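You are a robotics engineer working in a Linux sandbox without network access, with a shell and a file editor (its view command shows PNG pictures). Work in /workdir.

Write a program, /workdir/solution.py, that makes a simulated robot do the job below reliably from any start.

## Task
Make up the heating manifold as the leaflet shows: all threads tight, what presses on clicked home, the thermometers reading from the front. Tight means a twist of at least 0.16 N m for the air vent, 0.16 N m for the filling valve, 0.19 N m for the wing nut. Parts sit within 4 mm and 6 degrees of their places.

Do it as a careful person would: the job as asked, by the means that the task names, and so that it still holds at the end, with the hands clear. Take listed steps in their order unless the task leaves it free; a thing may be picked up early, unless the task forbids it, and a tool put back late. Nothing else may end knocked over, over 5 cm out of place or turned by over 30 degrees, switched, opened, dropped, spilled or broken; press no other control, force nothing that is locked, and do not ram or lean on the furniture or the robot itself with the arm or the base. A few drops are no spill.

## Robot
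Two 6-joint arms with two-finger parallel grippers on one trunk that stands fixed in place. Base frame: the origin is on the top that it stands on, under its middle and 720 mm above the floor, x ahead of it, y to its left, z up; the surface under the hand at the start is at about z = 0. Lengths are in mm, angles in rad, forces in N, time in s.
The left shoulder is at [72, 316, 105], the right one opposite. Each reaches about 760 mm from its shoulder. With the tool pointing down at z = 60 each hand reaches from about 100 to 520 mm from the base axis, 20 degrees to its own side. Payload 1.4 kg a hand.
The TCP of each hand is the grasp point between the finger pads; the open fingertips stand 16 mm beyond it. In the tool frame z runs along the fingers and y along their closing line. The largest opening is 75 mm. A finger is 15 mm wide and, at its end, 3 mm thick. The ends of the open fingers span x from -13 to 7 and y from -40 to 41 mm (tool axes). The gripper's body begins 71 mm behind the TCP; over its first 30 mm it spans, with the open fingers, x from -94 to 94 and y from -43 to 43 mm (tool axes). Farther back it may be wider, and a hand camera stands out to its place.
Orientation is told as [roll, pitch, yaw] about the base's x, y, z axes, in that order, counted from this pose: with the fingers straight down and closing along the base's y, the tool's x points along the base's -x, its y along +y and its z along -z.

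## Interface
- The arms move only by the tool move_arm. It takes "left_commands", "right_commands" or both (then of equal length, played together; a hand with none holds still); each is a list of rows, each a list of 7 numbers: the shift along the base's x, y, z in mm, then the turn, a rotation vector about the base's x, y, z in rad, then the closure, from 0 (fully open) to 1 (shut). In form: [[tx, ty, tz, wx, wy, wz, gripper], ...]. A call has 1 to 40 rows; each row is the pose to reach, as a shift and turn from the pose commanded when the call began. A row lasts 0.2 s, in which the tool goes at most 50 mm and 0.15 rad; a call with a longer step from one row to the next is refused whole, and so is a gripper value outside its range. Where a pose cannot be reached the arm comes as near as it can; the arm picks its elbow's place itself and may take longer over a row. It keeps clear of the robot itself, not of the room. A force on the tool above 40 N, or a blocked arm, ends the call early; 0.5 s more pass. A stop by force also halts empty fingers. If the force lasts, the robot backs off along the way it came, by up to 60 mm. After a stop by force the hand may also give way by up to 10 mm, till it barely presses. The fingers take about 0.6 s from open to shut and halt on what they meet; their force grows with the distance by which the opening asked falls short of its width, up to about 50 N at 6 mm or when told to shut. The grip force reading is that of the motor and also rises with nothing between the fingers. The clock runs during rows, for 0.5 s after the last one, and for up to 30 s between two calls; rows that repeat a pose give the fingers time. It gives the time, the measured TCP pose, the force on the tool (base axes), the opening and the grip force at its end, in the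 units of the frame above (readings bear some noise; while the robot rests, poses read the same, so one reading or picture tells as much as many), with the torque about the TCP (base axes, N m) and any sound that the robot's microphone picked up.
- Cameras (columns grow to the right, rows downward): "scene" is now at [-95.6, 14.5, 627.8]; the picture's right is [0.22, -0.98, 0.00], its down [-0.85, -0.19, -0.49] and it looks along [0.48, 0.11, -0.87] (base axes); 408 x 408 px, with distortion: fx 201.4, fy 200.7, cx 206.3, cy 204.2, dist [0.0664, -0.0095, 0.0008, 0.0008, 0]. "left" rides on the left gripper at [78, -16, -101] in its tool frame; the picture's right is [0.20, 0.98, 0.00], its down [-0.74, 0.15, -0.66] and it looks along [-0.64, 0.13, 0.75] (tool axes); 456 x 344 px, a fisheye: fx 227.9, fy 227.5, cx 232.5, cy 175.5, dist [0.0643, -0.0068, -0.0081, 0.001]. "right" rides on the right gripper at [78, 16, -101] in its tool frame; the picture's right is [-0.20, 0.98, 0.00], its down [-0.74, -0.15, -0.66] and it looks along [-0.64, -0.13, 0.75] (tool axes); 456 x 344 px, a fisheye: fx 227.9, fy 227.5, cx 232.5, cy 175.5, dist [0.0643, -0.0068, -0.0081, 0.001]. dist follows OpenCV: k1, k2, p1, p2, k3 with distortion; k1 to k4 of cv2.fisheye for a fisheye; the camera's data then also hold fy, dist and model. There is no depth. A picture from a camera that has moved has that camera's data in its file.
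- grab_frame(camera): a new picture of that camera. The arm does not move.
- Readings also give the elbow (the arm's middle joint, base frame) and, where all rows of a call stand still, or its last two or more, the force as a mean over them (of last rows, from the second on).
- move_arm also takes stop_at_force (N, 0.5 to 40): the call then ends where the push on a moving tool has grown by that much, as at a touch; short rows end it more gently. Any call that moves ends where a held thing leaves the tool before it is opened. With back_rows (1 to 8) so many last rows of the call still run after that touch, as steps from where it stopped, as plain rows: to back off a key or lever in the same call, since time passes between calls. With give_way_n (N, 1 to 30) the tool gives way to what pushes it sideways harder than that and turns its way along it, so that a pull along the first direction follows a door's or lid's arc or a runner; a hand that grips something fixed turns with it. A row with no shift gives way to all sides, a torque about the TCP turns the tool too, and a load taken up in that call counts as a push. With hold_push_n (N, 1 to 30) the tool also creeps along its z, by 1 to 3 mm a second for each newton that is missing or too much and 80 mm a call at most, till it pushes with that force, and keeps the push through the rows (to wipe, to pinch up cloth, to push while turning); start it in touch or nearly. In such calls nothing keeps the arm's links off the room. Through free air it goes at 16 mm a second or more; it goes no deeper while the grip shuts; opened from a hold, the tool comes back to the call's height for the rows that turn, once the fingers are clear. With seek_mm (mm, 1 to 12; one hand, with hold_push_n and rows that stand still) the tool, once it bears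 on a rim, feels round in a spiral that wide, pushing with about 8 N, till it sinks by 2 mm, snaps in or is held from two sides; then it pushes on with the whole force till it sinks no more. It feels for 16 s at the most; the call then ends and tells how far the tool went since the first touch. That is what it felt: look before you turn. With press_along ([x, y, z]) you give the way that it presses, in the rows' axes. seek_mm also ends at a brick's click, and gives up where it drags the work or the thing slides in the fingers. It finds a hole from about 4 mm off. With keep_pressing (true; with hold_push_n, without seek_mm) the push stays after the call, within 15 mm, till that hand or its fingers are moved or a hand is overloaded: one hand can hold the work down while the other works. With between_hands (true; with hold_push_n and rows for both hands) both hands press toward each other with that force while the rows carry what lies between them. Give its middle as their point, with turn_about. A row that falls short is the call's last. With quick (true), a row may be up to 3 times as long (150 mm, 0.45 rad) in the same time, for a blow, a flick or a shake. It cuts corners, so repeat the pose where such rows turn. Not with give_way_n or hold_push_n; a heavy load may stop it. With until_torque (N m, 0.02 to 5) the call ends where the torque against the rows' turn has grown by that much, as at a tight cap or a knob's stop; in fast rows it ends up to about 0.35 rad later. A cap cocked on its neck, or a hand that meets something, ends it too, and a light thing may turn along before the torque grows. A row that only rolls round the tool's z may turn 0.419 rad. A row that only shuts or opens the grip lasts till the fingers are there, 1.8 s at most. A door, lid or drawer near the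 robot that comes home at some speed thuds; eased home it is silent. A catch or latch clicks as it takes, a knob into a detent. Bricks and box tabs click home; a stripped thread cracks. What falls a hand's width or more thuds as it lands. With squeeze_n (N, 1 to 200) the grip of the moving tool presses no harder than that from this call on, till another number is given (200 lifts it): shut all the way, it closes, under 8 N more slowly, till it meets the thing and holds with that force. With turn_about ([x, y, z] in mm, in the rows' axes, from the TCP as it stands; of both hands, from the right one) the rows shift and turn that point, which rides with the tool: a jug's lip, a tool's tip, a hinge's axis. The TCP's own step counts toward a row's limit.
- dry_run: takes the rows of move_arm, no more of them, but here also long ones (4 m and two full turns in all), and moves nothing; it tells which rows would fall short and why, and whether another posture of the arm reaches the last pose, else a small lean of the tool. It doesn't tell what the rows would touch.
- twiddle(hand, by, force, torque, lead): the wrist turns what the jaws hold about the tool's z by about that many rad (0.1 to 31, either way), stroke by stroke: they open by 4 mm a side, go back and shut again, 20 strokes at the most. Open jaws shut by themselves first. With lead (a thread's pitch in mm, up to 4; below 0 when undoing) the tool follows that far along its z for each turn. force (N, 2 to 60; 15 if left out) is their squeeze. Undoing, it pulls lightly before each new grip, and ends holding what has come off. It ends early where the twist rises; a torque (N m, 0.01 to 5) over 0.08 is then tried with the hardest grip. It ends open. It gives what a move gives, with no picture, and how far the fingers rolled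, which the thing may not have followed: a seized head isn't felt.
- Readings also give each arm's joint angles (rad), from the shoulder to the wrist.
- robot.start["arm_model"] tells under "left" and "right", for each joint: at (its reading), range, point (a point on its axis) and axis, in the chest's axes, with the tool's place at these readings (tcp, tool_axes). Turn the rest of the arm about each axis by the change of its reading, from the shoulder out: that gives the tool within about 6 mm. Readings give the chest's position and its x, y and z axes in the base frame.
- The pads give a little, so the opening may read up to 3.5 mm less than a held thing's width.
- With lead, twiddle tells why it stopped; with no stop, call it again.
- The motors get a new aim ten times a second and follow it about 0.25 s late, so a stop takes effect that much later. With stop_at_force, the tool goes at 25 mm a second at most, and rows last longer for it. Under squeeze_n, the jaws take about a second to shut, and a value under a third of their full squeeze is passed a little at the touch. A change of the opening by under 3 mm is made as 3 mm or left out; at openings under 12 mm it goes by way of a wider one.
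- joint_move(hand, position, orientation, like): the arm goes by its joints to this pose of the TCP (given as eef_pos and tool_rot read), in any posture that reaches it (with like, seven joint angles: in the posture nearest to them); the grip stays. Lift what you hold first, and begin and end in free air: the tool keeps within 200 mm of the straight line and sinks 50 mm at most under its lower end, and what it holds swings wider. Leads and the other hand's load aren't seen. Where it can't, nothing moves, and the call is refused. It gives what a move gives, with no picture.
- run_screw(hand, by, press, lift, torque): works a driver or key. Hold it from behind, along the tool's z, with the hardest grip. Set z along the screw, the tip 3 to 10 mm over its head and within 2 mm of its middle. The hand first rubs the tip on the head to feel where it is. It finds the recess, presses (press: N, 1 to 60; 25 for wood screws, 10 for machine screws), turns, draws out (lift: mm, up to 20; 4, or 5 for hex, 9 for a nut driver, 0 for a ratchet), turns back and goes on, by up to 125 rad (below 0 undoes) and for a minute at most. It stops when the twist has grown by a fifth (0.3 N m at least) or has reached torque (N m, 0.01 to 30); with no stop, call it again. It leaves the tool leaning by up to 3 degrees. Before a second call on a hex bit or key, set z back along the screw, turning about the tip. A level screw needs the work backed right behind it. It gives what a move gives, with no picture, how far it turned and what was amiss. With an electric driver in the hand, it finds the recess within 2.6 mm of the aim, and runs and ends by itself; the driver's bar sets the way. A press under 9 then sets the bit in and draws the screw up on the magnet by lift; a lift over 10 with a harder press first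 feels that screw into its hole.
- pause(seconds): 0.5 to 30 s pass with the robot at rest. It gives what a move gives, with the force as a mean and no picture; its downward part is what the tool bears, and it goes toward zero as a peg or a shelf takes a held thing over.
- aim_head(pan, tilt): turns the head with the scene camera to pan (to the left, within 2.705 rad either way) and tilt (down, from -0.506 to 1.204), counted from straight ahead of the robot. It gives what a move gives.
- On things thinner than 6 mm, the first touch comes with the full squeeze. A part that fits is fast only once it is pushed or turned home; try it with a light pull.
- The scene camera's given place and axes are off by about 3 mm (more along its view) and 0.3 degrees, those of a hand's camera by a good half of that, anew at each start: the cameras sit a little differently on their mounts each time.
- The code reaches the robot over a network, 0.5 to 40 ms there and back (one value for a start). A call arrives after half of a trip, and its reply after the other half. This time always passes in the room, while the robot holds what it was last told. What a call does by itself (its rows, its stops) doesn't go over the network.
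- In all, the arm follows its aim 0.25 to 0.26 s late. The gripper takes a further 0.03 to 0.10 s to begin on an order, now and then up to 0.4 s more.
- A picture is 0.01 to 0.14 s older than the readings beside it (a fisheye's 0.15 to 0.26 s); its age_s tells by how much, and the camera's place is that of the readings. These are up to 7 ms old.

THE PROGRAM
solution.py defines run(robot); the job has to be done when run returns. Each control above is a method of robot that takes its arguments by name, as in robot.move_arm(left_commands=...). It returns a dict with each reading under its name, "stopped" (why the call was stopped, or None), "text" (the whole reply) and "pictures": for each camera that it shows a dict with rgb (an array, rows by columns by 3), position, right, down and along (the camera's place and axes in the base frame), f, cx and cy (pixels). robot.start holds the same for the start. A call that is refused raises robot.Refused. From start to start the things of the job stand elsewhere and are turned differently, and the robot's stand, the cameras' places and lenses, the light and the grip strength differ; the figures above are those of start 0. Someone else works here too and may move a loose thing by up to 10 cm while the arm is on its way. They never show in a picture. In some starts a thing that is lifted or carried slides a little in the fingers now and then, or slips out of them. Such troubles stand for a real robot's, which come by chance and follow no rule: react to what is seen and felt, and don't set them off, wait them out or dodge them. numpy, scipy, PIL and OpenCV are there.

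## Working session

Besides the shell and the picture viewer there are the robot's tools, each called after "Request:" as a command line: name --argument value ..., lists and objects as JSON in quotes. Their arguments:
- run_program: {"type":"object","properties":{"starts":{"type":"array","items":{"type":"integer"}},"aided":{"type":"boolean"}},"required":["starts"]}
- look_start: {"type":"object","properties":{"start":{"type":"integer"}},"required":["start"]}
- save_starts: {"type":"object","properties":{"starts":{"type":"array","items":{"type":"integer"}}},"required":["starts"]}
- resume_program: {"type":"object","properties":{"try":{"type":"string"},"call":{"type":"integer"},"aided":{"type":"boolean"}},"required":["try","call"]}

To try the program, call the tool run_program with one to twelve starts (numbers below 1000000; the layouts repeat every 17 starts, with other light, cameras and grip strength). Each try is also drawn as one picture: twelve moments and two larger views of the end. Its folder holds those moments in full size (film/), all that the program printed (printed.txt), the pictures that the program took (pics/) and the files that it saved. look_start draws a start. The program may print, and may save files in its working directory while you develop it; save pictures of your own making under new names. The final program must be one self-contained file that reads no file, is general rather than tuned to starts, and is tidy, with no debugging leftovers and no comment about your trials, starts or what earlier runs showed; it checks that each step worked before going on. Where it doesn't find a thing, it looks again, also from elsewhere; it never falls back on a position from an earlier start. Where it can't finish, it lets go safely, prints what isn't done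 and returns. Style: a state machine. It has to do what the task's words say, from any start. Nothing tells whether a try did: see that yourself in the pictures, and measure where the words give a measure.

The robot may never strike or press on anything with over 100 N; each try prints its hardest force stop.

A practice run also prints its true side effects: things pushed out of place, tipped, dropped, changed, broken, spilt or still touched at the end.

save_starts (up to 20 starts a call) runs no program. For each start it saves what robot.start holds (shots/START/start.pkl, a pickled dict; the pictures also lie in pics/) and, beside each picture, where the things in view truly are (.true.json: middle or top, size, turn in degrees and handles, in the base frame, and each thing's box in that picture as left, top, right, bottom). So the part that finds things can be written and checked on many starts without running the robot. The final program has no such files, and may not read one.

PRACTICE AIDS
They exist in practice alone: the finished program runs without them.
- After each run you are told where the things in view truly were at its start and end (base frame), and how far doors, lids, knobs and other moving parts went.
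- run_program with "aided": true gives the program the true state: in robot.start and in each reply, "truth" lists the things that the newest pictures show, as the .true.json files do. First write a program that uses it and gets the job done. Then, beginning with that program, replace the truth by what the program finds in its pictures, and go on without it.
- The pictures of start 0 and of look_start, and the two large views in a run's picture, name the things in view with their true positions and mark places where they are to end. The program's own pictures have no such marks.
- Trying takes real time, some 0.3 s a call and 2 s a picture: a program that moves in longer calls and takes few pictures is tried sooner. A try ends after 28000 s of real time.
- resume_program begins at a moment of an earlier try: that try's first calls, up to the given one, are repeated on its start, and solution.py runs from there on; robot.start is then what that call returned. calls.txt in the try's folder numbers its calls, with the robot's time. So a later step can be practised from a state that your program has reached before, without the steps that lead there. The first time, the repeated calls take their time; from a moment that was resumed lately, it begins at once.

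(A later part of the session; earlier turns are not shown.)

```bash
cd /workdir && cat src/g_room.py src/h_plan.py
```

```text
# ------------------------------------------------------------------------- what is known of the bench

HEAD_POST = np.array([(0.0, 0.0, 0.0), (-96.0, 14.0, 628.0)])


class Body:
    """A thing on the bench. A part has a kind, and a place once it sits on the manifold."""

    def __init__(self, shape, T, kind=None, merit=0.0):
        self.shape, self.pose, self.kind, self.merit = shape, T, kind, merit
        self.place = self.picture = self.fit = None
        self.views, self.failures = [], []

    @property
    def middle(self):
        return apply(self.pose, self.kind.middle)

    @property
    def rest(self):
        return self.kind.rests[-1 if abs(self.pose[2, 2]) < 0.7 else 0]

    def overlaps(self, other):
        points = apply(inverse(self.pose) @ other.pose, other.kind.skin[0])
        return (self.shape.distance(points, 5.0) < 3).mean() > 0.22 or length(self.middle - other.middle) < 18

    def settled(self, eye):
        """Its pose, levelled and slid along the line of sight from eye till it rests on the bench."""
        rest, ray = self.rest, self.middle - eye
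        middle = apply(rest, self.kind.middle)
        axis = 0 if rest is self.kind.rests[0] else 2
        yaw = heading(self.pose[:3, axis]) - heading(rest[:3, axis])
        return shift(*(eye + ray * (middle[2] - eye[2]) / ray[2])) @ spin(EZ, yaw) @ shift(*-middle) @ rest


def in_camera(picture, bodies):
    return [(body.shape, inverse(picture.pose) @ body.pose) for body in bodies]


def segment_distance(p, a, b):
    t = np.clip(((p - a) * (b - a)).sum(-1) / ((b - a) ** 2).sum(-1), 0, 1)
    return np.linalg.norm(p - a - t[..., None] * (b - a), axis=-1)


class Sweep:
    """A picture made ready for searching: a grid of rays, and which of them no known body accounts for."""

    def __init__(self, picture, bodies):
        self.picture, self.pitch = picture, 3 if picture.fisheye else 1
        self.uv = np.stack(np.meshgrid(*[np.arange(0, n, self.pitch) for n in picture.size]), -1)
        self.rays = picture.rays(self.uv.reshape(-1, 2))
        self.open = picture.inside(self.uv)
        self.hide(picture.hand + in_camera(picture, bodies))

    def hide(self, bodies):
        index = np.nonzero(self.open.ravel())[0]
        self.open.ravel()[index[first_hit(bodies, self.rays[index])[1] >= 0]] = False

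    def shows(self, uv):
        x, y = (np.clip(np.rint(uv[..., k] / self.pitch).astype(int), 0, self.open.shape[1 - k] - 1) for k in (0, 1))
        return self.open[y, x]

    def spots(self, colour, height, wanted, pitch):
        """Places on the bench where a point at this height would show in this colour."""
        picture = self.picture
        rays = self.rays[(self.open & (picture.suit(self.uv, colour) > 0.45)).ravel()] @ picture.pose[:3, :3].T
        rays = rays[rays[:, 2] < -0.35]
        p = picture.pose[:3, 3] + rays * (height - picture.pose[2, 3]) / rays[:, 2:]
        return np.unique(np.rint(p[wanted(p)] * (1, 1, 0) / pitch), axis=0) * pitch

    def scores(self, skin, T, spots):
        """For a shape at T above each spot: the area that shows in the right colours, and its share of all."""
        picture, (point, normal, colour, area) = self.picture, skin
        point, normal, camera = apply(T, point), normal @ T[:3, :3].T, inverse(picture.pose)
        facing = unit(picture.pose[:3, 3] - spots) @ normal.T
        centre = apply(camera, spots).astype(np.float32)[:, None]
        uv, rim = (picture.pixels(centre + (p @ camera[:3, :3].T).astype(np.float32)) for p in (point, point + 5 * normal))
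        front = np.maximum(facing, 0) * (colour != ANY)
        right = (front * self.shows(uv) * (2 * picture.suit(uv, colour) - 1)).sum(1)
        spill = ((np.abs(facing) < 0.3) * self.shows(rim) * picture.suit(rim, colour)).sum(1)
        return (right - 0.5 * spill) * area, right / (front.sum(1) + 1e-6)

    def guesses(self, skin, rest, key, colour, yaws, wanted, pitch=5.0, count=6, apart=20.0):
        """The likeliest poses of a shape that rests in this way, by colour alone; two headings for each place."""
        key = apply(rest, key)
        spots = self.spots(colour, key[2], wanted, pitch)
        if not len(spots):
            return []
        turns = [spin(EZ, yaw) @ shift(-key[0], -key[1]) @ rest for yaw in yaws]
        if len(spots) > 60 and len(turns) > 1:
            rough = [column[::4] for column in skin[:3]] + [skin[3]]
            best = np.max([self.scores(rough, T, spots)[0] for T in turns], 0)
            spots = spots[np.argsort(-best)[:max(60, 25 * count)]]
        score, share = np.array([self.scores(skin, T, spots) for T in turns]).transpose(1, 0, 2)
        found = []
        for _ in range(count):
            turn, spot = np.unravel_index(np.argmax(score), score.shape)
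            if score[turn, spot] <= 0:
                break
            near = np.linalg.norm(spots - spots[spot], axis=1) < apart
            other = np.where(np.outer(np.abs(wrap(yaws - yaws[turn])) > 1, near), score, -np.inf)
            pairs = [(turn, spot), np.unravel_index(np.argmax(other), score.shape)]
            pairs = pairs[:1 + (other.max() > 0.5 * score[turn, spot])]
            found += [shift(*spots[s]) @ turns[t] for t, s in pairs if share[t, s] > 0.12]
            score[:, near] = -np.inf
        return found

    def parts(self, kind, wanted, bodies, count=6, floor=0.0):
        """Parts of this kind that the picture may show, the most convincing first."""
        picture, found = self.picture, []
        others = picture.hand + in_camera(picture, bodies)
        for rest, (key, colour) in itertools.product(kind.rests, kind.keys):
            span = pi if len(kind.turns) == 2 else 2 * pi
            yaws = np.arange(0, span, min(pi / 12, 12 / kind.size.max()))
            yaws = yaws[:1] if kind.round and rest is kind.rests[0] else yaws
            for T in self.guesses(kind.skin, shift(z=floor) @ rest, key, colour, yaws, wanted, count=count):
                part = self.measure(kind, T, others, spans=(7, 4, 2.5, 2) if picture.fisheye else (3, 2, 1.5))
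                if part.merit > 0.12:
                    found.append(part)
        return sorted(found, key=lambda part: -part.merit)

    def measure(self, kind, T, others, spans):
        """The part fitted to the picture from the resting pose T on, with a merit from 0 to 1."""
        picture = self.picture
        roll = 0.2 if abs(T[2, 2]) < 0.5 else 0.01
        along = unit(np.cross(np.cross(EZ, T[:3, 2]), EZ)) if roll > 0.1 else EX
        axes = picture.pose[:3, :3].T @ np.array([along, np.cross(EZ, along), EZ]).T
        T = inverse(picture.pose) @ T
        prior = information([12, 12, 2.0, roll, 0.015, 0.3], axes, T[:3, :3] @ kind.middle)
        fit = fit_edges(picture, kind.shape, T, prior, others, spans=spans)
        T = kind.levelled(picture.pose @ fit.pose)
        spot = T[None, :3, 3] * (1, 1, 0)
        share = self.scores(kind.skin, shift(*-spot[0]) @ T, spot)[1][0]
        for patch in kind.patches:
            share *= 0.15 + 0.85 * ramp(self.scores(patch, shift(*-spot[0]) @ T, spot)[1][0], -0.7, -0.1)
        part = Body(kind.shape, T, kind, fit.support ** 2 * math.sqrt(max(share, 0)) * min(1.0, fit.count / 18))
        part.picture, part.fit = picture, fit
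        return part


def dial_heading(picture, T):
    """The pose of a thermometer, turned so that its x axis points to the top of the dial, and how clear that is."""
    r, a = np.meshgrid(np.arange(2, 16.1, 0.5), np.radians(np.arange(360)), indexing='ij')
    x, y = r * np.cos(a), r * np.sin(a)
    p = apply(inverse(picture.pose) @ T, np.stack([x, y, 0 * x + 26.1], -1))
    seen = first_hit(picture.hand, unit(p.reshape(-1, 3)))[0].reshape(r.shape) > np.linalg.norm(p, axis=-1)
    light = picture.colour_at(picture.pixels(p)).min(-1)
    ink = np.clip(1 - light / np.median(light, 1, keepdims=True), 0, 0.5) * seen
    ticks = (r > 12.5) * (np.abs(wrap(a)) < 2.3) * np.exp(-(r * wrap(a, pi / 6)) ** 2)
    text = np.exp(-((x + 9) / 3.3) ** 4 - (y / 4.8) ** 4)
    needle = (r < 10.5) * np.exp(-(r * wrap(a - 1.49)) ** 2)
    marks = (2 * ticks + 0.5 * text + needle) * np.sqrt(r)
    marks, ink = (v - v.mean(1, keepdims=True) for v in (marks, ink * np.sqrt(r)))
    match = np.fft.irfft((np.fft.rfft(ink) * np.fft.rfft(marks).conj()).sum(0)) / (length(ink) * length(marks) + 1e-9)
    return T @ spin(EZ, np.radians(np.argmax(match))), float(match.max())


class Room:
    """The plate, the leaflet, the parts and the two arms, and how much room they leave."""

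    def __init__(self, arms):
        self.arms, self.parts = arms, []
        self.plate = self.leaflet = None

    def bodies(self, without=None):
        carried = [arm.load for arm in self.arms]
        return [body for body in [self.plate, self.leaflet] + self.parts
                if body is not None and body is not without and body not in carried]

    def gap(self, points, without=None, reach=45.0, bench=True):
        """Distance of points from the bench and what stands on it."""
        gap = np.minimum(points[:, 2], reach) if bench else np.full(len(points), reach)
        for body in self.bodies(without):
            radius = length(body.shape.high - body.shape.low) / 2 + reach
            centre = apply(body.pose, (body.shape.high + body.shape.low) / 2)
            near = np.nonzero(((points - centre) ** 2).sum(1) < radius ** 2)[0]
            if len(near):
                gap[near] = np.minimum(gap[near], body.shape.distance(apply(inverse(body.pose), points[near]), reach))
        return gap

    def robot_gap(self, arm, points, centres):
        """Distance of points (n, m, 3) from the head's post, the arm's own base and upper arm, and the other arm."""
        shoulder, elbow = centres[:, None, 0], centres[:, None, 1]
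        limbs = [(*HEAD_POST, 48), (shoulder, elbow, 40), (shoulder, shoulder + EZ, 52)]
        for other in self.arms:
            limbs.append((arm_base(other.hand) * (1, 1, 0), arm_base(other.hand) * (1, 1, 0.6), 48))
            if other is not arm:
                T, chain = other.tool(links=True)
                chain = [*chain, T[:3, 3]]
                limbs += [(a, b, r) for a, b, r in zip(chain, chain[1:], (52, 45, 45, 125))]
        return np.min([segment_distance(points, a, b) - r for a, b, r in limbs], 0)

    def clearance(self, arm, q, opening, without=None, load=None, tips=0.0):
        """For each posture in q, the least gap between the arm, with its load (points, tool axes), and all else.

        tips is allowed in addition between the fingers and the bench top.
        """
        if not len(q):
            return np.zeros(0)
        T, centres = arm.tool(q, links=True)
        balls = hand_balls(arm.hand, round(opening))
        if load is not None:
            balls = np.vstack([balls, np.c_[load, np.zeros(len(load))]])
        points, radius = apply(T, balls[:, :3]), balls[:, 3]
        own = (self.robot_gap(arm, points, centres) - radius).min(1)
        t = np.array([0.3, 0.6, 1.0])[:, None]
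        links = np.concatenate([centres[:, 1:2] + t * (centres[:, 2:3] - centres[:, 1:2]), centres[:, 3:]], 1)
        own = np.minimum(own, (segment_distance(links, *HEAD_POST) - 85).min(1))
        points, radius = np.concatenate([points, links], 1), np.r_[radius, np.full(4, 36.0)]
        gap = self.gap(points.reshape(-1, 3), without, 55.0).reshape(len(q), -1)
        gap = np.where((gap == points[..., 2]) & (radius == 0), gap + tips, gap)
        return np.minimum(own, (gap - radius).min(1))

    def on_bench(self, p):
        """Which points lie where a loose part could be, within the arms' reach and before the leaflet."""
        flat = p[:, :2]
        reach = np.min([np.linalg.norm(flat - arm_base(hand)[:2], axis=1) for hand in SIDE], 0)
        ok = (reach < 730) & (reach > 60) & (flat[:, 0] > 40) & (np.abs(flat[:, 1]) < 720)
        if self.leaflet is not None:
            local = apply(inverse(self.leaflet.pose), p)
            ok &= (local[:, 0] < 0) | (np.abs(local[:, 1]) > 211)
        return ok & (np.linalg.norm(flat, axis=1) > 60)

    def add(self, found):
        """Takes in newly seen parts; of two that claim the same room, the more convincing one stays."""
        for part in found:
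            rivals = [other for other in self.parts if other.overlaps(part) or part.overlaps(other)]
            twin = next((other for other in rivals if other.kind is part.kind and other.rest is part.rest), part)
            part.views = twin.views
            if part.merit > 0.6 and part.kind.size.max() < 120 and all(view is not part.picture for view, _ in part.views):
                part.views.append((part.picture, apply(part.fit.pose, part.kind.middle)))
            if all(other.place is None and other.merit < part.merit for other in rivals):
                self.parts = [other for other in self.parts if other not in rivals] + [part]

    def keep_best(self):
        """Forgets the least convincing parts of each kind of which too many were seen."""
        ranked = sorted(self.parts, key=lambda part: (part.place is None, -part.merit))
        self.parts = [part for kind in KINDS.values() for part in [p for p in ranked if p.kind is kind][:kind.count]]


# ------------------------------------------------------------------------------------------- planning

HOVER = 45.0
PARKED = np.array([-1.0, -0.15, 1.25, 1.1, pi / 2, 0.0])
REGRASP_COST, LEANING_COST = 4.0, 1.5


class Move:
    """One pick and place: the arm, the number of the grasp, the opening before it, and the poses the part may end in."""

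    def __init__(self, arm, number, opening, targets, final, cost):
        self.arm, self.number, self.opening = arm, number, opening
        self.targets, self.final, self.cost = targets, final, cost


def load_points(arm):
    return None if arm.load is None else apply(arm.held, arm.load.kind.hull)


def column(arm, T, heights):
    """The postures with the tool at these heights above T."""
    return arm.near_joints(np.array([shift(z=h) @ T for h in heights]))


def posture_cost(arm, T):
    """How awkward it is to work with the tool at T; infinite where the arm can't."""
    q = arm.joints(T)
    room = leeway(q)
    return np.where(room > 0.04, 1.5 * ramp(-room, -0.2, -0.04) ** 2 + ramp(-q[..., 2], -0.85, -0.4) ** 2
                    + 2 * (1 + T[..., 2, 2]), np.inf)


def bench_cost(kind, T, numbers=slice(None)):
    """For grasps of a part that rests at T: how near the hand comes to the bench, and how lopsided it holds."""
    tools, widths, loose = T @ kind.grasps[numbers], kind.widths[numbers], kind.loose[numbers]
    cost = np.full(len(tools), np.inf)
    suited = np.where(loose, abs(T[2, 2] - kind.rests[-1][2, 2]) < 0.5, np.abs(tools[:, 2, 1]) < (0.55 if kind.round else 0.2))
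    index = np.nonzero(suited & (tools[:, 2, 2] < -0.4))[0]
    for width in np.unique(widths[index]):
        some = index[widths[index] == width]
        balls = hand_balls('right', round(min(width + 16, OPEN)))
        height = apply(tools[some], balls[:, :3])[..., 2] - balls[:, 3]
        tips, body = height[:, balls[:, 2] > -12].min(1), height[:, balls[:, 2] <= -12].min(1)
        cost[some] = np.where((tips > 0.5) & (body > 2.5), 2 * ramp(-body, -14, -2.5) ** 2 + ramp(-tips, -3, 0), np.inf)
    return cost + 8 * tools[:, 2, 1] ** 2 + 4.0 * loose


def mount_cost(arm, kind, T):
    """Beyond posture_cost: pressing and turning go best with the tool upright and the wrist above the work."""
    cost = posture_cost(arm, T)
    if kind.joint != 'lay':
        wrist = TOOL * T[..., :2, 2] + (kind.joint == 'press') * TOOL_OFFSET * T[..., :2, 0]
        cost = cost + (np.linalg.norm(wrist, axis=-1) / 55) ** 4
    return cost


class Planner:
    """Chooses grasps, places to set a part down on the way, and paths."""

    def __init__(self, room):
        self.room = room
        self.random = np.random.default_rng(1)
        self.views = self.random.uniform([-1.5, -0.6, 0.6, 0.0, 0.8, -1.9], [1.7, 1.1, 2.3, 1.45, 2.34, 1.9], (24000, 6))

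    def margin(self, arm, q, opening, load):
        return self.room.clearance(arm, q, opening, load=load) - 30 * (leeway(q) < 0.02)

    def route(self, arm, goal, opening, start=None, load=None):
        """A clear path to the posture goal that the robot's guard lets pass, or None."""
        check = start is None
        start, load = arm.q if check else start, load_points(arm) if check else load
        ends = self.margin(arm, np.array([start, goal]), opening, load)
        if ends[1] < 0:
            return None
        swing = np.array([550, 550, 450, 300, 250, 130]) + (0 if load is None else np.abs(load).max())

        def clear(a, b):
            q = np.linspace(a, b, int(np.abs(b - a) @ swing / 22) + 3)
            need = np.min([np.full(len(q), 16.0)] + [gap - 2 + 0.04 * np.abs(q - end) @ swing
                                                     for gap, end in zip(ends, (start, goal))], 0)
            return all((self.margin(arm, q[k::4], opening, load) > need[k::4]).all() for k in (2, 0, 1, 3))

        def lifted(q, height):
            return column(arm, arm.tool(q), [height])[0]

        def trials():
            yield []
            for height in (40, 80, 130, 190):
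                up = [lifted(q, max(15.0, height + 70 - arm.tool(q)[2, 3])) for q in (start, goal)]
                yield from ([up[1]], [up[0]], up)
            for _ in range(60):
                up = [lifted(q, self.random.uniform(20, 160)) for q in (start, goal)]
                via = (up[0] + up[1]) / 2 + self.random.normal(0, 1, 6) * (0.35, 0.2, 0.3, 0.3, 0.3, 0.5)
                yield [up[0], np.clip(via, LOWEST + 0.1, HIGHEST - 0.1), up[1]]

        refusals = 0
        for vias in trials():
            path = [start, *vias, goal]
            if all(clear(a, b) for a, b in zip(path, path[1:])):
                if not check or arm.would_pass(path[1:]):
                    return path[1:]
                refusals += 1
                if refusals > 3:
                    break
        return None

    def room_cost(self, arm, T, opening, without=None, heights=(0, 15, 30, HOVER)):
        """How tight it is for the hand to come down to T and go up again; infinite where it would touch."""
        q = arm.raised(arm.joints(T), heights)
        gap = self.room.clearance(arm, q, opening, without, tips=6.0).min()
        return 3 * ramp(-gap, -7, -1) ** 2 if gap > 1 and leeway(q).min() > 0.02 else np.inf

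    def best_tool(self, arm, tools, cost, openings, without):
        """Of these tool poses, each with a cost so far, the one that is best with the room it finds.

        Gives its whole cost, its number and the best of the openings, of which the first is preferred.
        """
        best = np.inf, None, None
        for k in np.argsort(cost)[:10]:
            for rank, opening in enumerate(np.minimum(openings, OPEN)):
                if cost[k] + 0.4 * rank < best[0]:
                    total = cost[k] + 0.4 * rank + self.room_cost(arm, tools[k], opening, without)
                    best = (total, k, opening) if total < best[0] else best
        return best

    def placing(self, arm, part, targets, grip, width, final):
        """Of the poses in which the part may be set down with this grasp, the best and its cost."""
        tools = targets @ grip
        cost = mount_cost(arm, part.kind, tools) if final else posture_cost(arm, tools) + 8 * tools[:, 2, 1] ** 2
        cost, k, _ = self.best_tool(arm, tools, cost, [width + 12], part)
        return None if k is None else targets[k], cost

    def stations(self, part):
        """Free places on the bench in each way that the part can rest there, with a cost for each."""
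        kind, room = part.kind, self.room
        spots = np.array([(x, y, 0.0) for x in range(130, 531, 25) for y in range(-550, 551, 25)])
        reach = np.min([np.linalg.norm(spots[:, :2] - arm_base(hand)[:2], axis=1) for hand in SIDE], 0)
        gap = room.gap(spots + 20 * EZ, part, 110.0, bench=False) - kind.size[:2].min() / 2
        keep = (reach > 190) & (reach < 440) & (gap > 22) & room.on_bench(spots)
        spots = spots[keep][np.argsort(-gap[keep])]
        chosen = []
        for spot in spots:
            if all(length(spot - other) > 45 for other in chosen):
                chosen.append(spot)
        poses, costs = [], []
        for number, rest in enumerate(kind.rests):
            yaws = [0] if kind.alike and number == 0 else np.arange(12) * pi / 6
            T = np.array([shift(*spot) @ spin(EZ, yaw) @ rest for spot in chosen for yaw in yaws]).reshape(-1, 4, 4)
            hull = apply(T, kind.hull[:24])
            gap = room.gap(hull.reshape(-1, 3), part, 50.0, bench=False).reshape(hull.shape[:2])
            for foot in [arm_base(hand) for hand in SIDE] + [0 * EX]:
                gap = np.minimum(gap, np.linalg.norm(hull[..., :2] - foot[:2], axis=2) - 90)
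            gap = gap.min(1)
            poses.append(T[gap > 14])
            costs.append(1.5 * ramp(-gap[gap > 14], -50, -14) ** 2 + np.linalg.norm(T[gap > 14, :2, 3] - part.pose[:2, 3], axis=1) / 600)
        return poses, np.concatenate(costs)

    def visit_costs(self, kind, poses, families=slice(None)):
        """For each arm, pose (all resting alike) and family of grasps: the cost of working there, were nothing in the way."""
        costs = np.full((len(self.room.arms), len(poses), kind.family.max() + 1), np.inf)
        base = bench_cost(kind, poses[0])
        usable = np.nonzero((base < np.inf) & np.isin(kind.family, np.arange(costs.shape[2])[families]))[0]
        for a, arm in enumerate(self.room.arms):
            cost = posture_cost(arm, poses[:, None] @ kind.grasps[usable]) + base[usable]
            for k, family in enumerate(kind.family[usable]):
                costs[a, :, family] = np.minimum(costs[a, :, family], cost[:, k])
        return costs

    @staticmethod
    def cheapest_way(kind, visits, tolls, mounts):
        """The cost and the steps (arm, place, family) from place 0 to the goal (place -1), with two stops at most.

        A part may be set down leaning a little, that is with the tool placed as for the next steeper family.
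        """
        leaning = visits[..., kind.steeper] + LEANING_COST
        drops, onward, values = np.minimum(visits, leaning), [mounts], []
        for _ in range(2):
            values.append((visits + onward[-1][:, None]).min((0, 2)) + tolls)
            onward.append((drops + values[-1][:, None]).min(1))
        totals = [(visits[:, 0] + cost).min() for cost in onward]
        steps, place = [], 0
        for stops in range(int(np.argmin(totals)), -1, -1):
            a, family = np.unravel_index(np.argmin(visits[:, place] + onward[stops]), mounts.shape)
            steps.append((a, place, family))
            place = int(np.argmin(drops[a, :, family] + values[stops - 1])) if stops else -1
            leans = stops and leaning[a, place, family] < visits[a, place, family]
            steps.append((a, place, kind.steeper[family] if leans else family))
        return min(totals), steps

    def plan(self, part, goal):
        """The next move on the part's cheapest way to its goal, or None.

        The way is first sought as if nothing stood about; then the room at each of its steps is checked.
        """
        kind, arms = part.kind, self.room.arms
        goals, poses, tolls, loose = goal @ kind.turns, part.pose[None], np.array([np.inf]), kind.loose[kind.first]
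        mounts = np.full((len(arms), len(loose)), np.inf)
        mounts[:, ~loose] = [mount_cost(arm, kind, goals[:, None] @ kind.grasps[kind.first[~loose]]).min(0) for arm in arms]
        visits, checked, widened = self.visit_costs(kind, poses), {}, False
        for _ in range(400):
            total, steps = self.cheapest_way(kind, visits, tolls, mounts)
            if total > REGRASP_COST + 2 and not widened:
                stations, costs = self.stations(part)
                start = np.where(loose, visits[:, 0].min(0), 0)
                useful = start <= min(np.sort(start[loose])[:60].max(initial=0), 99)
                visits = np.concatenate([visits] + [self.visit_costs(kind, T, useful) for T in stations if len(T)], 1)
                poses, tolls, widened = np.concatenate([poses] + stations), np.r_[tolls, costs + REGRASP_COST], True
                continue
            if total == np.inf:
                break
            unchecked = [step for step in steps if step not in checked]
            if not unchecked:
                (a, _, _), (_, place, family) = steps[:2]
                number, opening = checked[steps[0]]
                targets = goals if place < 0 else poses[place] @ kind.grasps[kind.family == family] @ inverse(kind.grasps[number])
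                return Move(arms[a], number, opening, targets, place < 0, total)
            a, place, family = step = unchecked[0]
            members, width = np.nonzero(kind.family == family)[0], kind.widths[kind.first[family]]
            if place < 0:
                checked[step], mounts[a, family] = self.placing(arms[a], part, goals, kind.grasps[members[0]], width, True)
                continue
            tools = poses[place] @ kind.grasps[members]
            cost = posture_cost(arms[a], tools) + bench_cost(kind, poses[place], members)
            for hand, tool in part.failures * (place == 0):
                alike = np.linalg.norm(tools[:, :3, :3] - tool[:3, :3], axis=(1, 2)) < 0.5
                cost = cost + 3.0 * alike * (hand == arms[a].hand)
            visits[a, place, family], k, opening = self.best_tool(arms[a], tools, cost, [width + 22, width + 14],
                                                                  part if place else None)
            checked[step] = None if k is None else (members[k], opening)
        return None

    def viewpoints(self, arm, picture, points):
        """Postures in free air, and for each how well its camera would see each of the points (0 to 1)."""
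        T = arm.tool(self.views)
        camera = T @ arm.mount
        keep = (T[:, 2, 3] > 135) & (T[:, 2, 2] < -0.55) & (camera[:, 2, 3] > 190) & (camera[:, 2, 3] < 330)
        q, camera = self.views[keep], camera[keep]
        sweep = Sweep(picture, [])
        sweep.open = cv2.erode(sweep.open.astype(np.uint8), np.ones((11, 11), np.uint8), borderValue=0) > 0
        p = apply(inverse(camera), points).astype(np.float32)
        distance = np.linalg.norm(p, axis=2)
        steep = (camera[:, 2, 3, None] - points[:, 2]) / distance
        return q, sweep.shows(picture.pixels(p)) * ramp(-distance, -440, -310) * ramp(steep, 0.45, 0.65)
```

```bash
cd /workdir && cat src/i_bench.py src/j_hands.py
```

```text
# -------------------------------------------------------------------------------------------- the job


def say(*words):
    print(*words, flush=True)


class Bench:
    """Getting to know the bench: where the plate, the leaflet and the parts are, and how the arms' readings err."""

    def __init__(self, robot):
        self.robot = robot
        self.arms = [Arm(robot, hand) for hand in SIDE]
        self.room = Room(self.arms)
        self.planner, self.calibration = Planner(self.room), Calibration(self.arms)
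        self.plate = Shape(plate_solids(), 4)
        self.sample = {}

    def travel(self, arm, goal, opening=None, rest=3):
        """Takes the arm to a posture by a clear path."""
        for other in self.arms:
            if other is not arm and np.abs(other.q - PARKED).max() > 0.2 and other.load is None:
                self.park(other)
        arm.anchor()
        path = self.planner.route(arm, goal, max(arm.opening if opening is None else opening, arm.width))
        if path is None:
            raise Trouble(f'the {arm.hand} arm has no clear way')
        arm.follow(path, opening, rest)

    def park(self, arm):
        arm.anchor()
        path = self.planner.route(arm, PARKED, arm.width)
        arm.follow(path or self.way_up(arm) + [PARKED], rest=0)

    @staticmethod
    def way_up(arm):
        """A way straight up and back from wherever the arm is, to above everything."""
        path = list(column(arm, arm.tool(), [40, 90]))
        return path + [np.r_[path[-1][0], PARKED[1:5], path[-1][5]]]

    def clear_the_view(self):
        for arm in self.arms:
            arm.anchor()
            arm.follow(self.way_up(arm) + [PARKED], OPEN, rest=0)

    def head_sweep(self, pan):
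        self.robot.aim_head(pan=pan, tilt=1.0)
        self.robot.pause(seconds=0.5)
        return Sweep(Picture(self.robot.grab_frame(camera='scene')['pictures']['scene']), self.room.bodies())

    def find_fixture(self, sweep, shape, key, colour, wanted, spread, spans):
        camera = inverse(sweep.picture.pose)
        guesses = sweep.guesses(shape.skin(600), np.eye(4), key, colour, np.arange(-0.4, 0.41, 0.05), wanted, 8, 4, 30)
        fits = [fit_edges(sweep.picture, shape, camera @ T, information(spread, camera[:3, :3]), spans=spans) for T in guesses]
        fit = max(fits, key=lambda fit: fit.support * fit.count, default=None)
        if fit is None or fit.support < 0.7:
            return None
        T = sweep.picture.pose @ fit.pose
        return Body(shape, shift(*T[:2, 3]) @ spin(EZ, heading(T[:3, 0])))

    def find_fixtures(self):
        """Finds the plate, the leaflet and the bars with the head's camera."""
        room = self.room
        for pan in (0.0, 0.5, -0.5, 0.25, -0.25):
            sweep = self.head_sweep(pan)
            room.plate = room.plate or self.find_fixture(sweep, self.plate, (-BAR_X, 60, PLATE_TOP), BLUE, room.on_bench,
                                                         [15, 15, 2, 0.005, 0.005, 0.1], (5, 3, 2, 1.5))
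            room.leaflet = room.leaflet or self.find_fixture(sweep, LEAFLET, (10, 0, 17), WHITE, room.on_bench,
                                                             [25, 25, 2, 0.005, 0.02, 0.1], (10, 7, 5, 3, 2))
            if room.plate and room.leaflet:
                sweep.hide(in_camera(sweep.picture, room.bodies()))
                for kind in self.missing(['red bar', 'blue bar']):
                    room.add(sweep.parts(kind, room.on_bench, room.bodies(), 2)[:1])
                if not self.missing(['red bar', 'blue bar']):
                    return
        if not (room.plate and room.leaflet):
            raise Trouble('the plate or the leaflet is not to be seen')

    def missing(self, names=KINDS, merit=0.2):
        return [KINDS[name] for name in names
                if sum(part.kind.name == name and part.merit > merit for part in self.room.parts) < KINDS[name].count]

    def tour(self, arm, postures):
        """Pictures from these postures, taken in a short round; those that can't be reached are left out."""
        postures = list(postures)
        while postures:
            k = int(np.argmin([(np.abs(q - arm.q) * (2.5, 2, 2, 1, 1, 1)).max() for q in postures]))
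            try:
                self.travel(arm, postures.pop(k), OPEN)
            except Trouble:
                continue
            yield arm.look()

    def free_views(self, arm, postures):
        return self.room.clearance(arm, postures, OPEN) > 18

    def calibrate(self, arm):
        """Looks at the plate from several sides and fits the error of the arm's readings to what is seen."""
        room, pictures, found = self.room, [], 0
        self.sample[arm] = arm.look()
        points = apply(room.plate.pose, [(x, y, PLATE_TOP) for x in (-70, 0, 70) for y in (-110, 0, 110)])
        postures, sight = self.planner.viewpoints(arm, self.sample[arm], points)
        postures = postures[np.argsort(-sight.sum(1))[:160]]
        weights = np.array([2, 2, 2, 1, 1, 0.7])
        for picture in self.tour(arm, spread_out(postures[self.free_views(arm, postures)] * weights, 7) / weights):
            pictures.append(picture)
            found += self.sight_plate(picture, wide=found < 3)
        if found < 3:
            raise Trouble(f'the {arm.hand} camera does not make out the plate')
        arm.find_mount(pictures)
        self.recalibrate()
        return pictures

    def sight_plate(self, picture, wide):
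        """Adds a sighting of the plate to the calibration; wide allows for a camera pose that is still rough."""
        room = self.room
        picture.update()
        T = inverse(picture.pose) @ room.plate.pose
        starts = [spin(axis, 0.06) @ T for axis in (EX, -EX, EY, -EY)] * wide + [T]
        others = picture.hand + in_camera(picture, room.bodies(room.plate)) * (not wide)
        fits = [fit_edges(picture, self.plate, S, information([20] * 3 + [0.1] * 3), others, anchor=T,
                          spans=(20, 14, 10, 6, 4, 2.5, 2)) for S in starts]
        fit = max(fits, key=lambda fit: fit.count)
        if fit.support < 0.7 or fit.count < 120:
            return False
        self.calibration.sightings.append((picture, fit))
        self.recalibrate()
        return True

    def recalibrate(self):
        """Refits the arms' errors to all that they have seen so far, and moves the parts to suit."""
        self.calibration.landmarks = [(apply(part.rest, part.kind.middle)[2], part.views)
                                      for part in self.room.parts if len(part.views) > 1]
        self.calibration.solve(self.room.plate.pose)
        for part in self.room.parts:
            if part.picture.arm is not None:
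                part.picture.update()
                part.pose = part.picture.pose @ part.fit.pose
                part.pose = part.settled(part.picture.pose[:3, 3])

    def cells(self):
        """A grid of points over the part of the bench on which loose parts may lie."""
        p = np.array([(x, y, 15.0) for x in range(90, 760, 40) for y in range(-700, 701, 40)])
        return p[self.room.on_bench(p) & (self.room.plate.shape.distance(apply(inverse(self.room.plate.pose), p)) > 10)]

    def scan(self, arm, points, kinds, wanted, enough=lambda: False, most=9):
        """Looks at these points from as few postures as will do, and takes in the parts seen."""
        postures, sight = self.planner.viewpoints(arm, self.sample[arm], points)
        sight *= self.planner.random.uniform(0.8, 1, (len(sight), 1))
        chosen, seen = [], np.zeros(len(points))
        while len(chosen) < most:
            gain = np.maximum(sight - seen, 0).sum(1)
            k = int(np.argmax(gain))
            if gain[k] < max(0.3, 0.012 * len(points)):
                break
            if self.free_views(arm, postures[k:k + 1])[0]:
                chosen.append(postures[k])
                seen = np.maximum(seen, np.minimum(1.4 * sight[k], 1))
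            sight[k] = 0
        for picture in self.tour(arm, chosen):
            self.take_in(picture, kinds, wanted)
            if enough():
                return

    def take_in(self, picture, kinds, wanted):
        """Adds the parts of these kinds that the picture shows to what is known."""
        picture.update()
        room, eye = self.room, picture.pose[:3, 3]
        fixed = [body for body in room.bodies() if body.kind is None or body.kind not in kinds or body.place is not None]
        sweep = Sweep(picture, fixed)
        for kind in kinds:
            found = sweep.parts(kind, lambda p: wanted(p) & (np.linalg.norm(p - eye, axis=1) < 450), fixed, kind.count + 1)
            room.add(found)
            sure = [part for part in found if part.merit > 0.45 and part in room.parts]
            fixed = fixed + sure
            sweep.hide(in_camera(picture, sure))
        self.recalibrate()

    def survey(self, arm, kinds):
        cells = self.cells()
        cells = cells[cells[:, 1] * SIDE[arm.hand] < 30]
        for picture in self.calibrate(arm):
            self.take_in(picture, kinds, self.room.on_bench)
        self.scan(arm, cells, kinds, self.room.on_bench)


# ------------------------------------------------------------------------------------- handling parts

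PAD = np.array([0.0, 0.0, 8.0])
GRASP_SLACK, REST_SLACK = np.array([1.8, 1.8, 2, 0.06, 0.06, 0.05]), np.array([4, 4, 2, 0.03, 0.03, 0.1])
WIDE_SPANS, NARROW_SPANS = (14, 9, 6, 4, 2.5, 2), (6, 4, 2.5, 2)


class Handling(Bench):
    """Taking parts up and setting them down, guided by the hand's camera."""

    def remeasure(self, part, sweep, spans=WIDE_SPANS):
        """Fits a loose part anew where it is thought to lie; says whether it is there."""
        picture = sweep.picture
        found = sweep.measure(part.kind, part.pose, picture.hand + in_camera(picture, self.room.bodies(part)), spans)
        log('   remeasure', part.kind.name, 'merit', found.merit, 'sup', found.fit.support, 'n', found.fit.count, 'moved', difference(found.pose, part.pose))
        there = found.merit > 0.3 or found.fit.support > 0.6 and found.fit.count > 100
        if there:
            part.pose = found.pose
        return there

    def locate(self, part, picture):
        """Measures a loose part and its neighbours in a picture from close by."""
        room, sweep = self.room, Sweep(picture, [])
        for other in room.bodies(part):
            if other.kind is not None and other.place is None and length(other.middle - part.middle) < 110:
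                self.remeasure(other, sweep, (9, 6, 4, 2.5, 2))
        if not self.remeasure(part, sweep):
            others = room.bodies(part)
            found = Sweep(picture, others).parts(part.kind, lambda p: np.linalg.norm(p - part.middle, axis=1) < 140, others, 3)
            if not found or found[0].merit < 0.3:
                room.parts.remove(part)
                raise Trouble(f'the {part.kind.name} is not where it was')
            part.pose = found[0].pose

    def pick(self, part, move):
        arm, kind = move.arm, part.kind
        grasps, width = kind.grasps[kind.family == kind.family[move.number]], kind.widths[move.number]
        planned = part.pose @ kind.grasps[move.number]

        def nearest_grasp():
            return min(grasps, key=lambda G: length((part.pose @ G - planned)[:3, :3]))

        self.travel(arm, arm.raised(arm.joints(planned), [HOVER])[0], move.opening)
        self.locate(part, arm.look())
        goal = part.pose @ nearest_grasp()
        if length(difference(goal, planned) / np.repeat([16, 0.3], 3)) > 1:
            raise Trouble(f'the {kind.name} lies otherwise than thought')
        arm.approach(goal, PAD, GRASP_SLACK, 7)
        self.remeasure(part, Sweep(arm.look(), []), NARROW_SPANS)
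        grip = nearest_grasp()
        goal = part.pose @ grip
        miss = arm.steer(goal, PAD, GRASP_SLACK)
        above = arm.lower(apply(goal, PAD)[2], PAD)
        off = difference(inverse(arm.tool()) @ goal, np.eye(4))
        arm.grip(0)
        log('  grip', kind.name, 'miss', miss, 'above', above, 'off', off, 'width', arm.width, 'of', width, arm.reply[arm.hand + '_grasp_force'])
        if not (4 if kind.loose[move.number] else width - 6) < arm.width < width + 4:
            part.failures.append((arm.hand, goal))
            arm.grip(move.opening)
            arm.rise(HOVER)
            raise Trouble(f'the fingers did not close on the {kind.name} as they should')
        arm.load, arm.held = part, shift(off[0], 0, off[2]) @ spin(EY, off[4]) @ inverse(grip)
        arm.rise(HOVER)
        log('  lifted: force', arm.reply[arm.hand + '_mean force'], 'aim-q', arm.aim - arm.q)
        self.measure_hold(arm, arm.look())

    def measure_hold(self, arm, picture):
        """Measures how the load sits in the fingers, allowing that it has slid; says whether it was made out."""
        kind, to_camera = arm.load.kind, inverse(arm.mount)
        others = picture.hand + in_camera(picture, self.room.bodies())

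        def fitted(T, give, spans):
            lever = apply(to_camera, PAD) - T[:3, 3]
            prior = information([give, 0.5, give, 0.012, give / 35, 0.012], to_camera[:3, :3], lever)
            return fit_edges(picture, kind.shape, T, prior, others, spans=spans)

        fit = fitted(to_camera @ arm.held, 1.5, (10, 7, 4, 2.5, 2))
        if fit.support < 0.65:
            slides = [shift(x, 0, z) @ shift(*PAD) @ spin(EY, turn) @ shift(*-PAD)
                      for turn in (0, -0.3, 0.3) for x in (0, -8, 8) for z in (-6, 0, 7, 14, 21, 28)]
            fits = sorted((fitted(to_camera @ slide @ arm.held, 6, (14, 9, 5)) for slide in slides), key=lambda f: -f.count)
            fits = [fit] + [fitted(f.pose, 3, (7, 4, 2.5, 2)) for f in fits[:6]]
            fit = max(fits, key=lambda f: f.support ** 2 * f.count * (1.3 if f is fit else 1))
        log('   hold', kind.name, 'sup', fit.support, 'n', fit.count, 'moved', difference(arm.mount @ fit.pose, arm.held), 'sd', np.sqrt(np.diag(fit.cov)), 'w', arm.width)
        if fit.support > 0.5:
            arm.held = arm.mount @ fit.pose
        return fit.support > 0.5

    def carry(self, arm, move, height):
        """Takes the load to above the best of the move's targets, and gives that."""
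        target, cost = self.planner.placing(arm, arm.load, move.targets, inverse(arm.held), arm.width, move.final)
        if target is None:
            raise Trouble(f'there is no room to set the {arm.load.kind.name} down')
        self.travel(arm, arm.raised(arm.joints(target @ inverse(arm.held)), [height])[0])
        return target

    def let_go(self, arm, T):
        """Opens the fingers on a part that rests at T, and leaves it."""
        part, spare = arm.load, 16
        arm.load, part.pose = None, T
        arm.grip(arm.width + spare)
        arm.rise(HOVER)

    def set_down(self, arm, move):
        part = arm.load
        target = self.carry(arm, move, 30)
        self.measure_hold(arm, arm.look())
        goal, point = target @ inverse(arm.held), arm.held[:3, 3]
        arm.approach(goal, point, REST_SLACK, 8)
        miss = arm.steer(goal, point, REST_SLACK)
        above = arm.lower(target[2, 3] - apply(target, part.kind.shape.corners)[:, 2].min() - 3, point)
        log('  set down', part.kind.name, 'miss', miss, 'above', above, 'force', arm.reply[arm.hand + '_mean force'])
        part.pose = arm.tool() @ arm.held
        self.let_go(arm, part.settled(part.middle + EZ))
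        part.failures = []
        self.locate(part, arm.look())


class Joining(Handling):
    """Fitting parts to the manifold."""

    def sight_manifold(self, picture, base):
        """Where the plate, or the bar base on it, is in the picture; the pose is in the frame of the arm's readings."""
        room, arm = self.room, picture.arm
        fitted = [part for part in room.bodies() if part.kind is not None and part.place is not None]
        shape = Shape([solid for body in [room.plate] + fitted
                       for solid in moved(body.shape.solids, inverse(room.plate.pose) @ body.pose)], 4)
        hand = picture.hand + ([] if arm.load is None else [(arm.load.shape, inverse(arm.mount) @ arm.held)])
        others = hand + in_camera(picture, [body for body in room.bodies(room.plate) if body not in fitted])
        T = inverse(picture.pose) @ room.plate.pose
        starts = [T] + [T @ shift(*step) for step in np.vstack([np.eye(3), -np.eye(3)]) * 7]
        prior = information([5] * 3 + [0.015] * 3, lever=-T[:3, 3])
        fit = fit_widely(picture, shape, starts, prior, others, WIDE_SPANS, T)
        log('   manifold sup', fit.support, 'n', fit.count, 'off', difference(picture.pose @ fit.pose, room.plate.pose))
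        if fit.support < 0.5 or fit.count < 40:
            raise Trouble('the manifold cannot be made out')
        T = fit.pose @ inverse(room.plate.pose) @ base.pose
        if base is not room.plate:
            around = hand + [(body.shape, T @ inverse(base.pose) @ body.pose) for body in room.bodies(base)]
            prior = information([1.5, 1.5, 0.4, 0.002, 0.01, 0.006], T[:3, :3])
            fit = fit_edges(picture, base.shape, T, prior, around, spans=(4, 2.5, 2))
            log('   base sup', fit.support, 'n', fit.count, 'off', difference(inverse(T) @ fit.pose, np.eye(4)))
            T = fit.pose if fit.support > 0.5 else T
        return picture.pose @ T

    def sight_seat(self, arm, base, target):
        """Takes a picture; gives the load's seat in the frame of the arm's readings."""
        picture = arm.look()
        self.measure_hold(arm, picture)
        seat = self.sight_manifold(picture, base) @ inverse(base.pose) @ target
        log('   SEEN part-seat', difference(arm.tool() @ arm.held, seat))
        return seat

    def offer(self, arm, move, base):
        """Brings the load over its seat and lowers it on; gives the target and the seat as seen."""
        kind = arm.load.kind
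        target = self.carry(arm, move, kind.entry + 22)
        seat = self.sight_seat(arm, base, target)
        slack = np.array([0.5, 0.5, 2, 0.025, 0.025, 0.15 if len(kind.turns) > 2 else 0.008])
        arm.approach(shift(z=kind.entry - 1) @ seat @ inverse(arm.held), arm.held[:3, 3], slack, 9)
        seat = self.sight_seat(arm, base, target)
        point = arm.held[:3, 3]
        miss = arm.steer(shift(z=kind.entry - 1) @ seat @ inverse(arm.held), point, slack)
        log('  steered', miss)
        above = arm.lower(seat[2, 3] - 2, point)
        log('  lowered', difference(arm.tool() @ arm.held, seat), 'force', arm.reply[arm.hand + '_mean force'])
        return target, self.sight_seat(arm, base, target)

    def measure_seated(self, part, picture, base):
        """Measures a part that has been left on the manifold; gives how far it is off its place."""
        room = self.room
        seen = self.sight_manifold(picture, base) @ inverse(base.pose)
        others = picture.hand + [(body.shape, inverse(picture.pose) @ seen @ body.pose) for body in room.bodies(part)]
        T = inverse(picture.pose) @ seen @ part.pose
        fit = fit_edges(picture, part.shape, T, information([3, 3, 3, 0.05, 0.05, 0.05]), others, spans=(8, 5, 3, 2, 2))
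        T = inverse(seen) @ picture.pose @ fit.pose
        log('   seated', part.kind.name, 'sup', fit.support, 'n', fit.count, 'in plate', difference(inverse(room.plate.pose) @ T, np.eye(4)))
        return T
```

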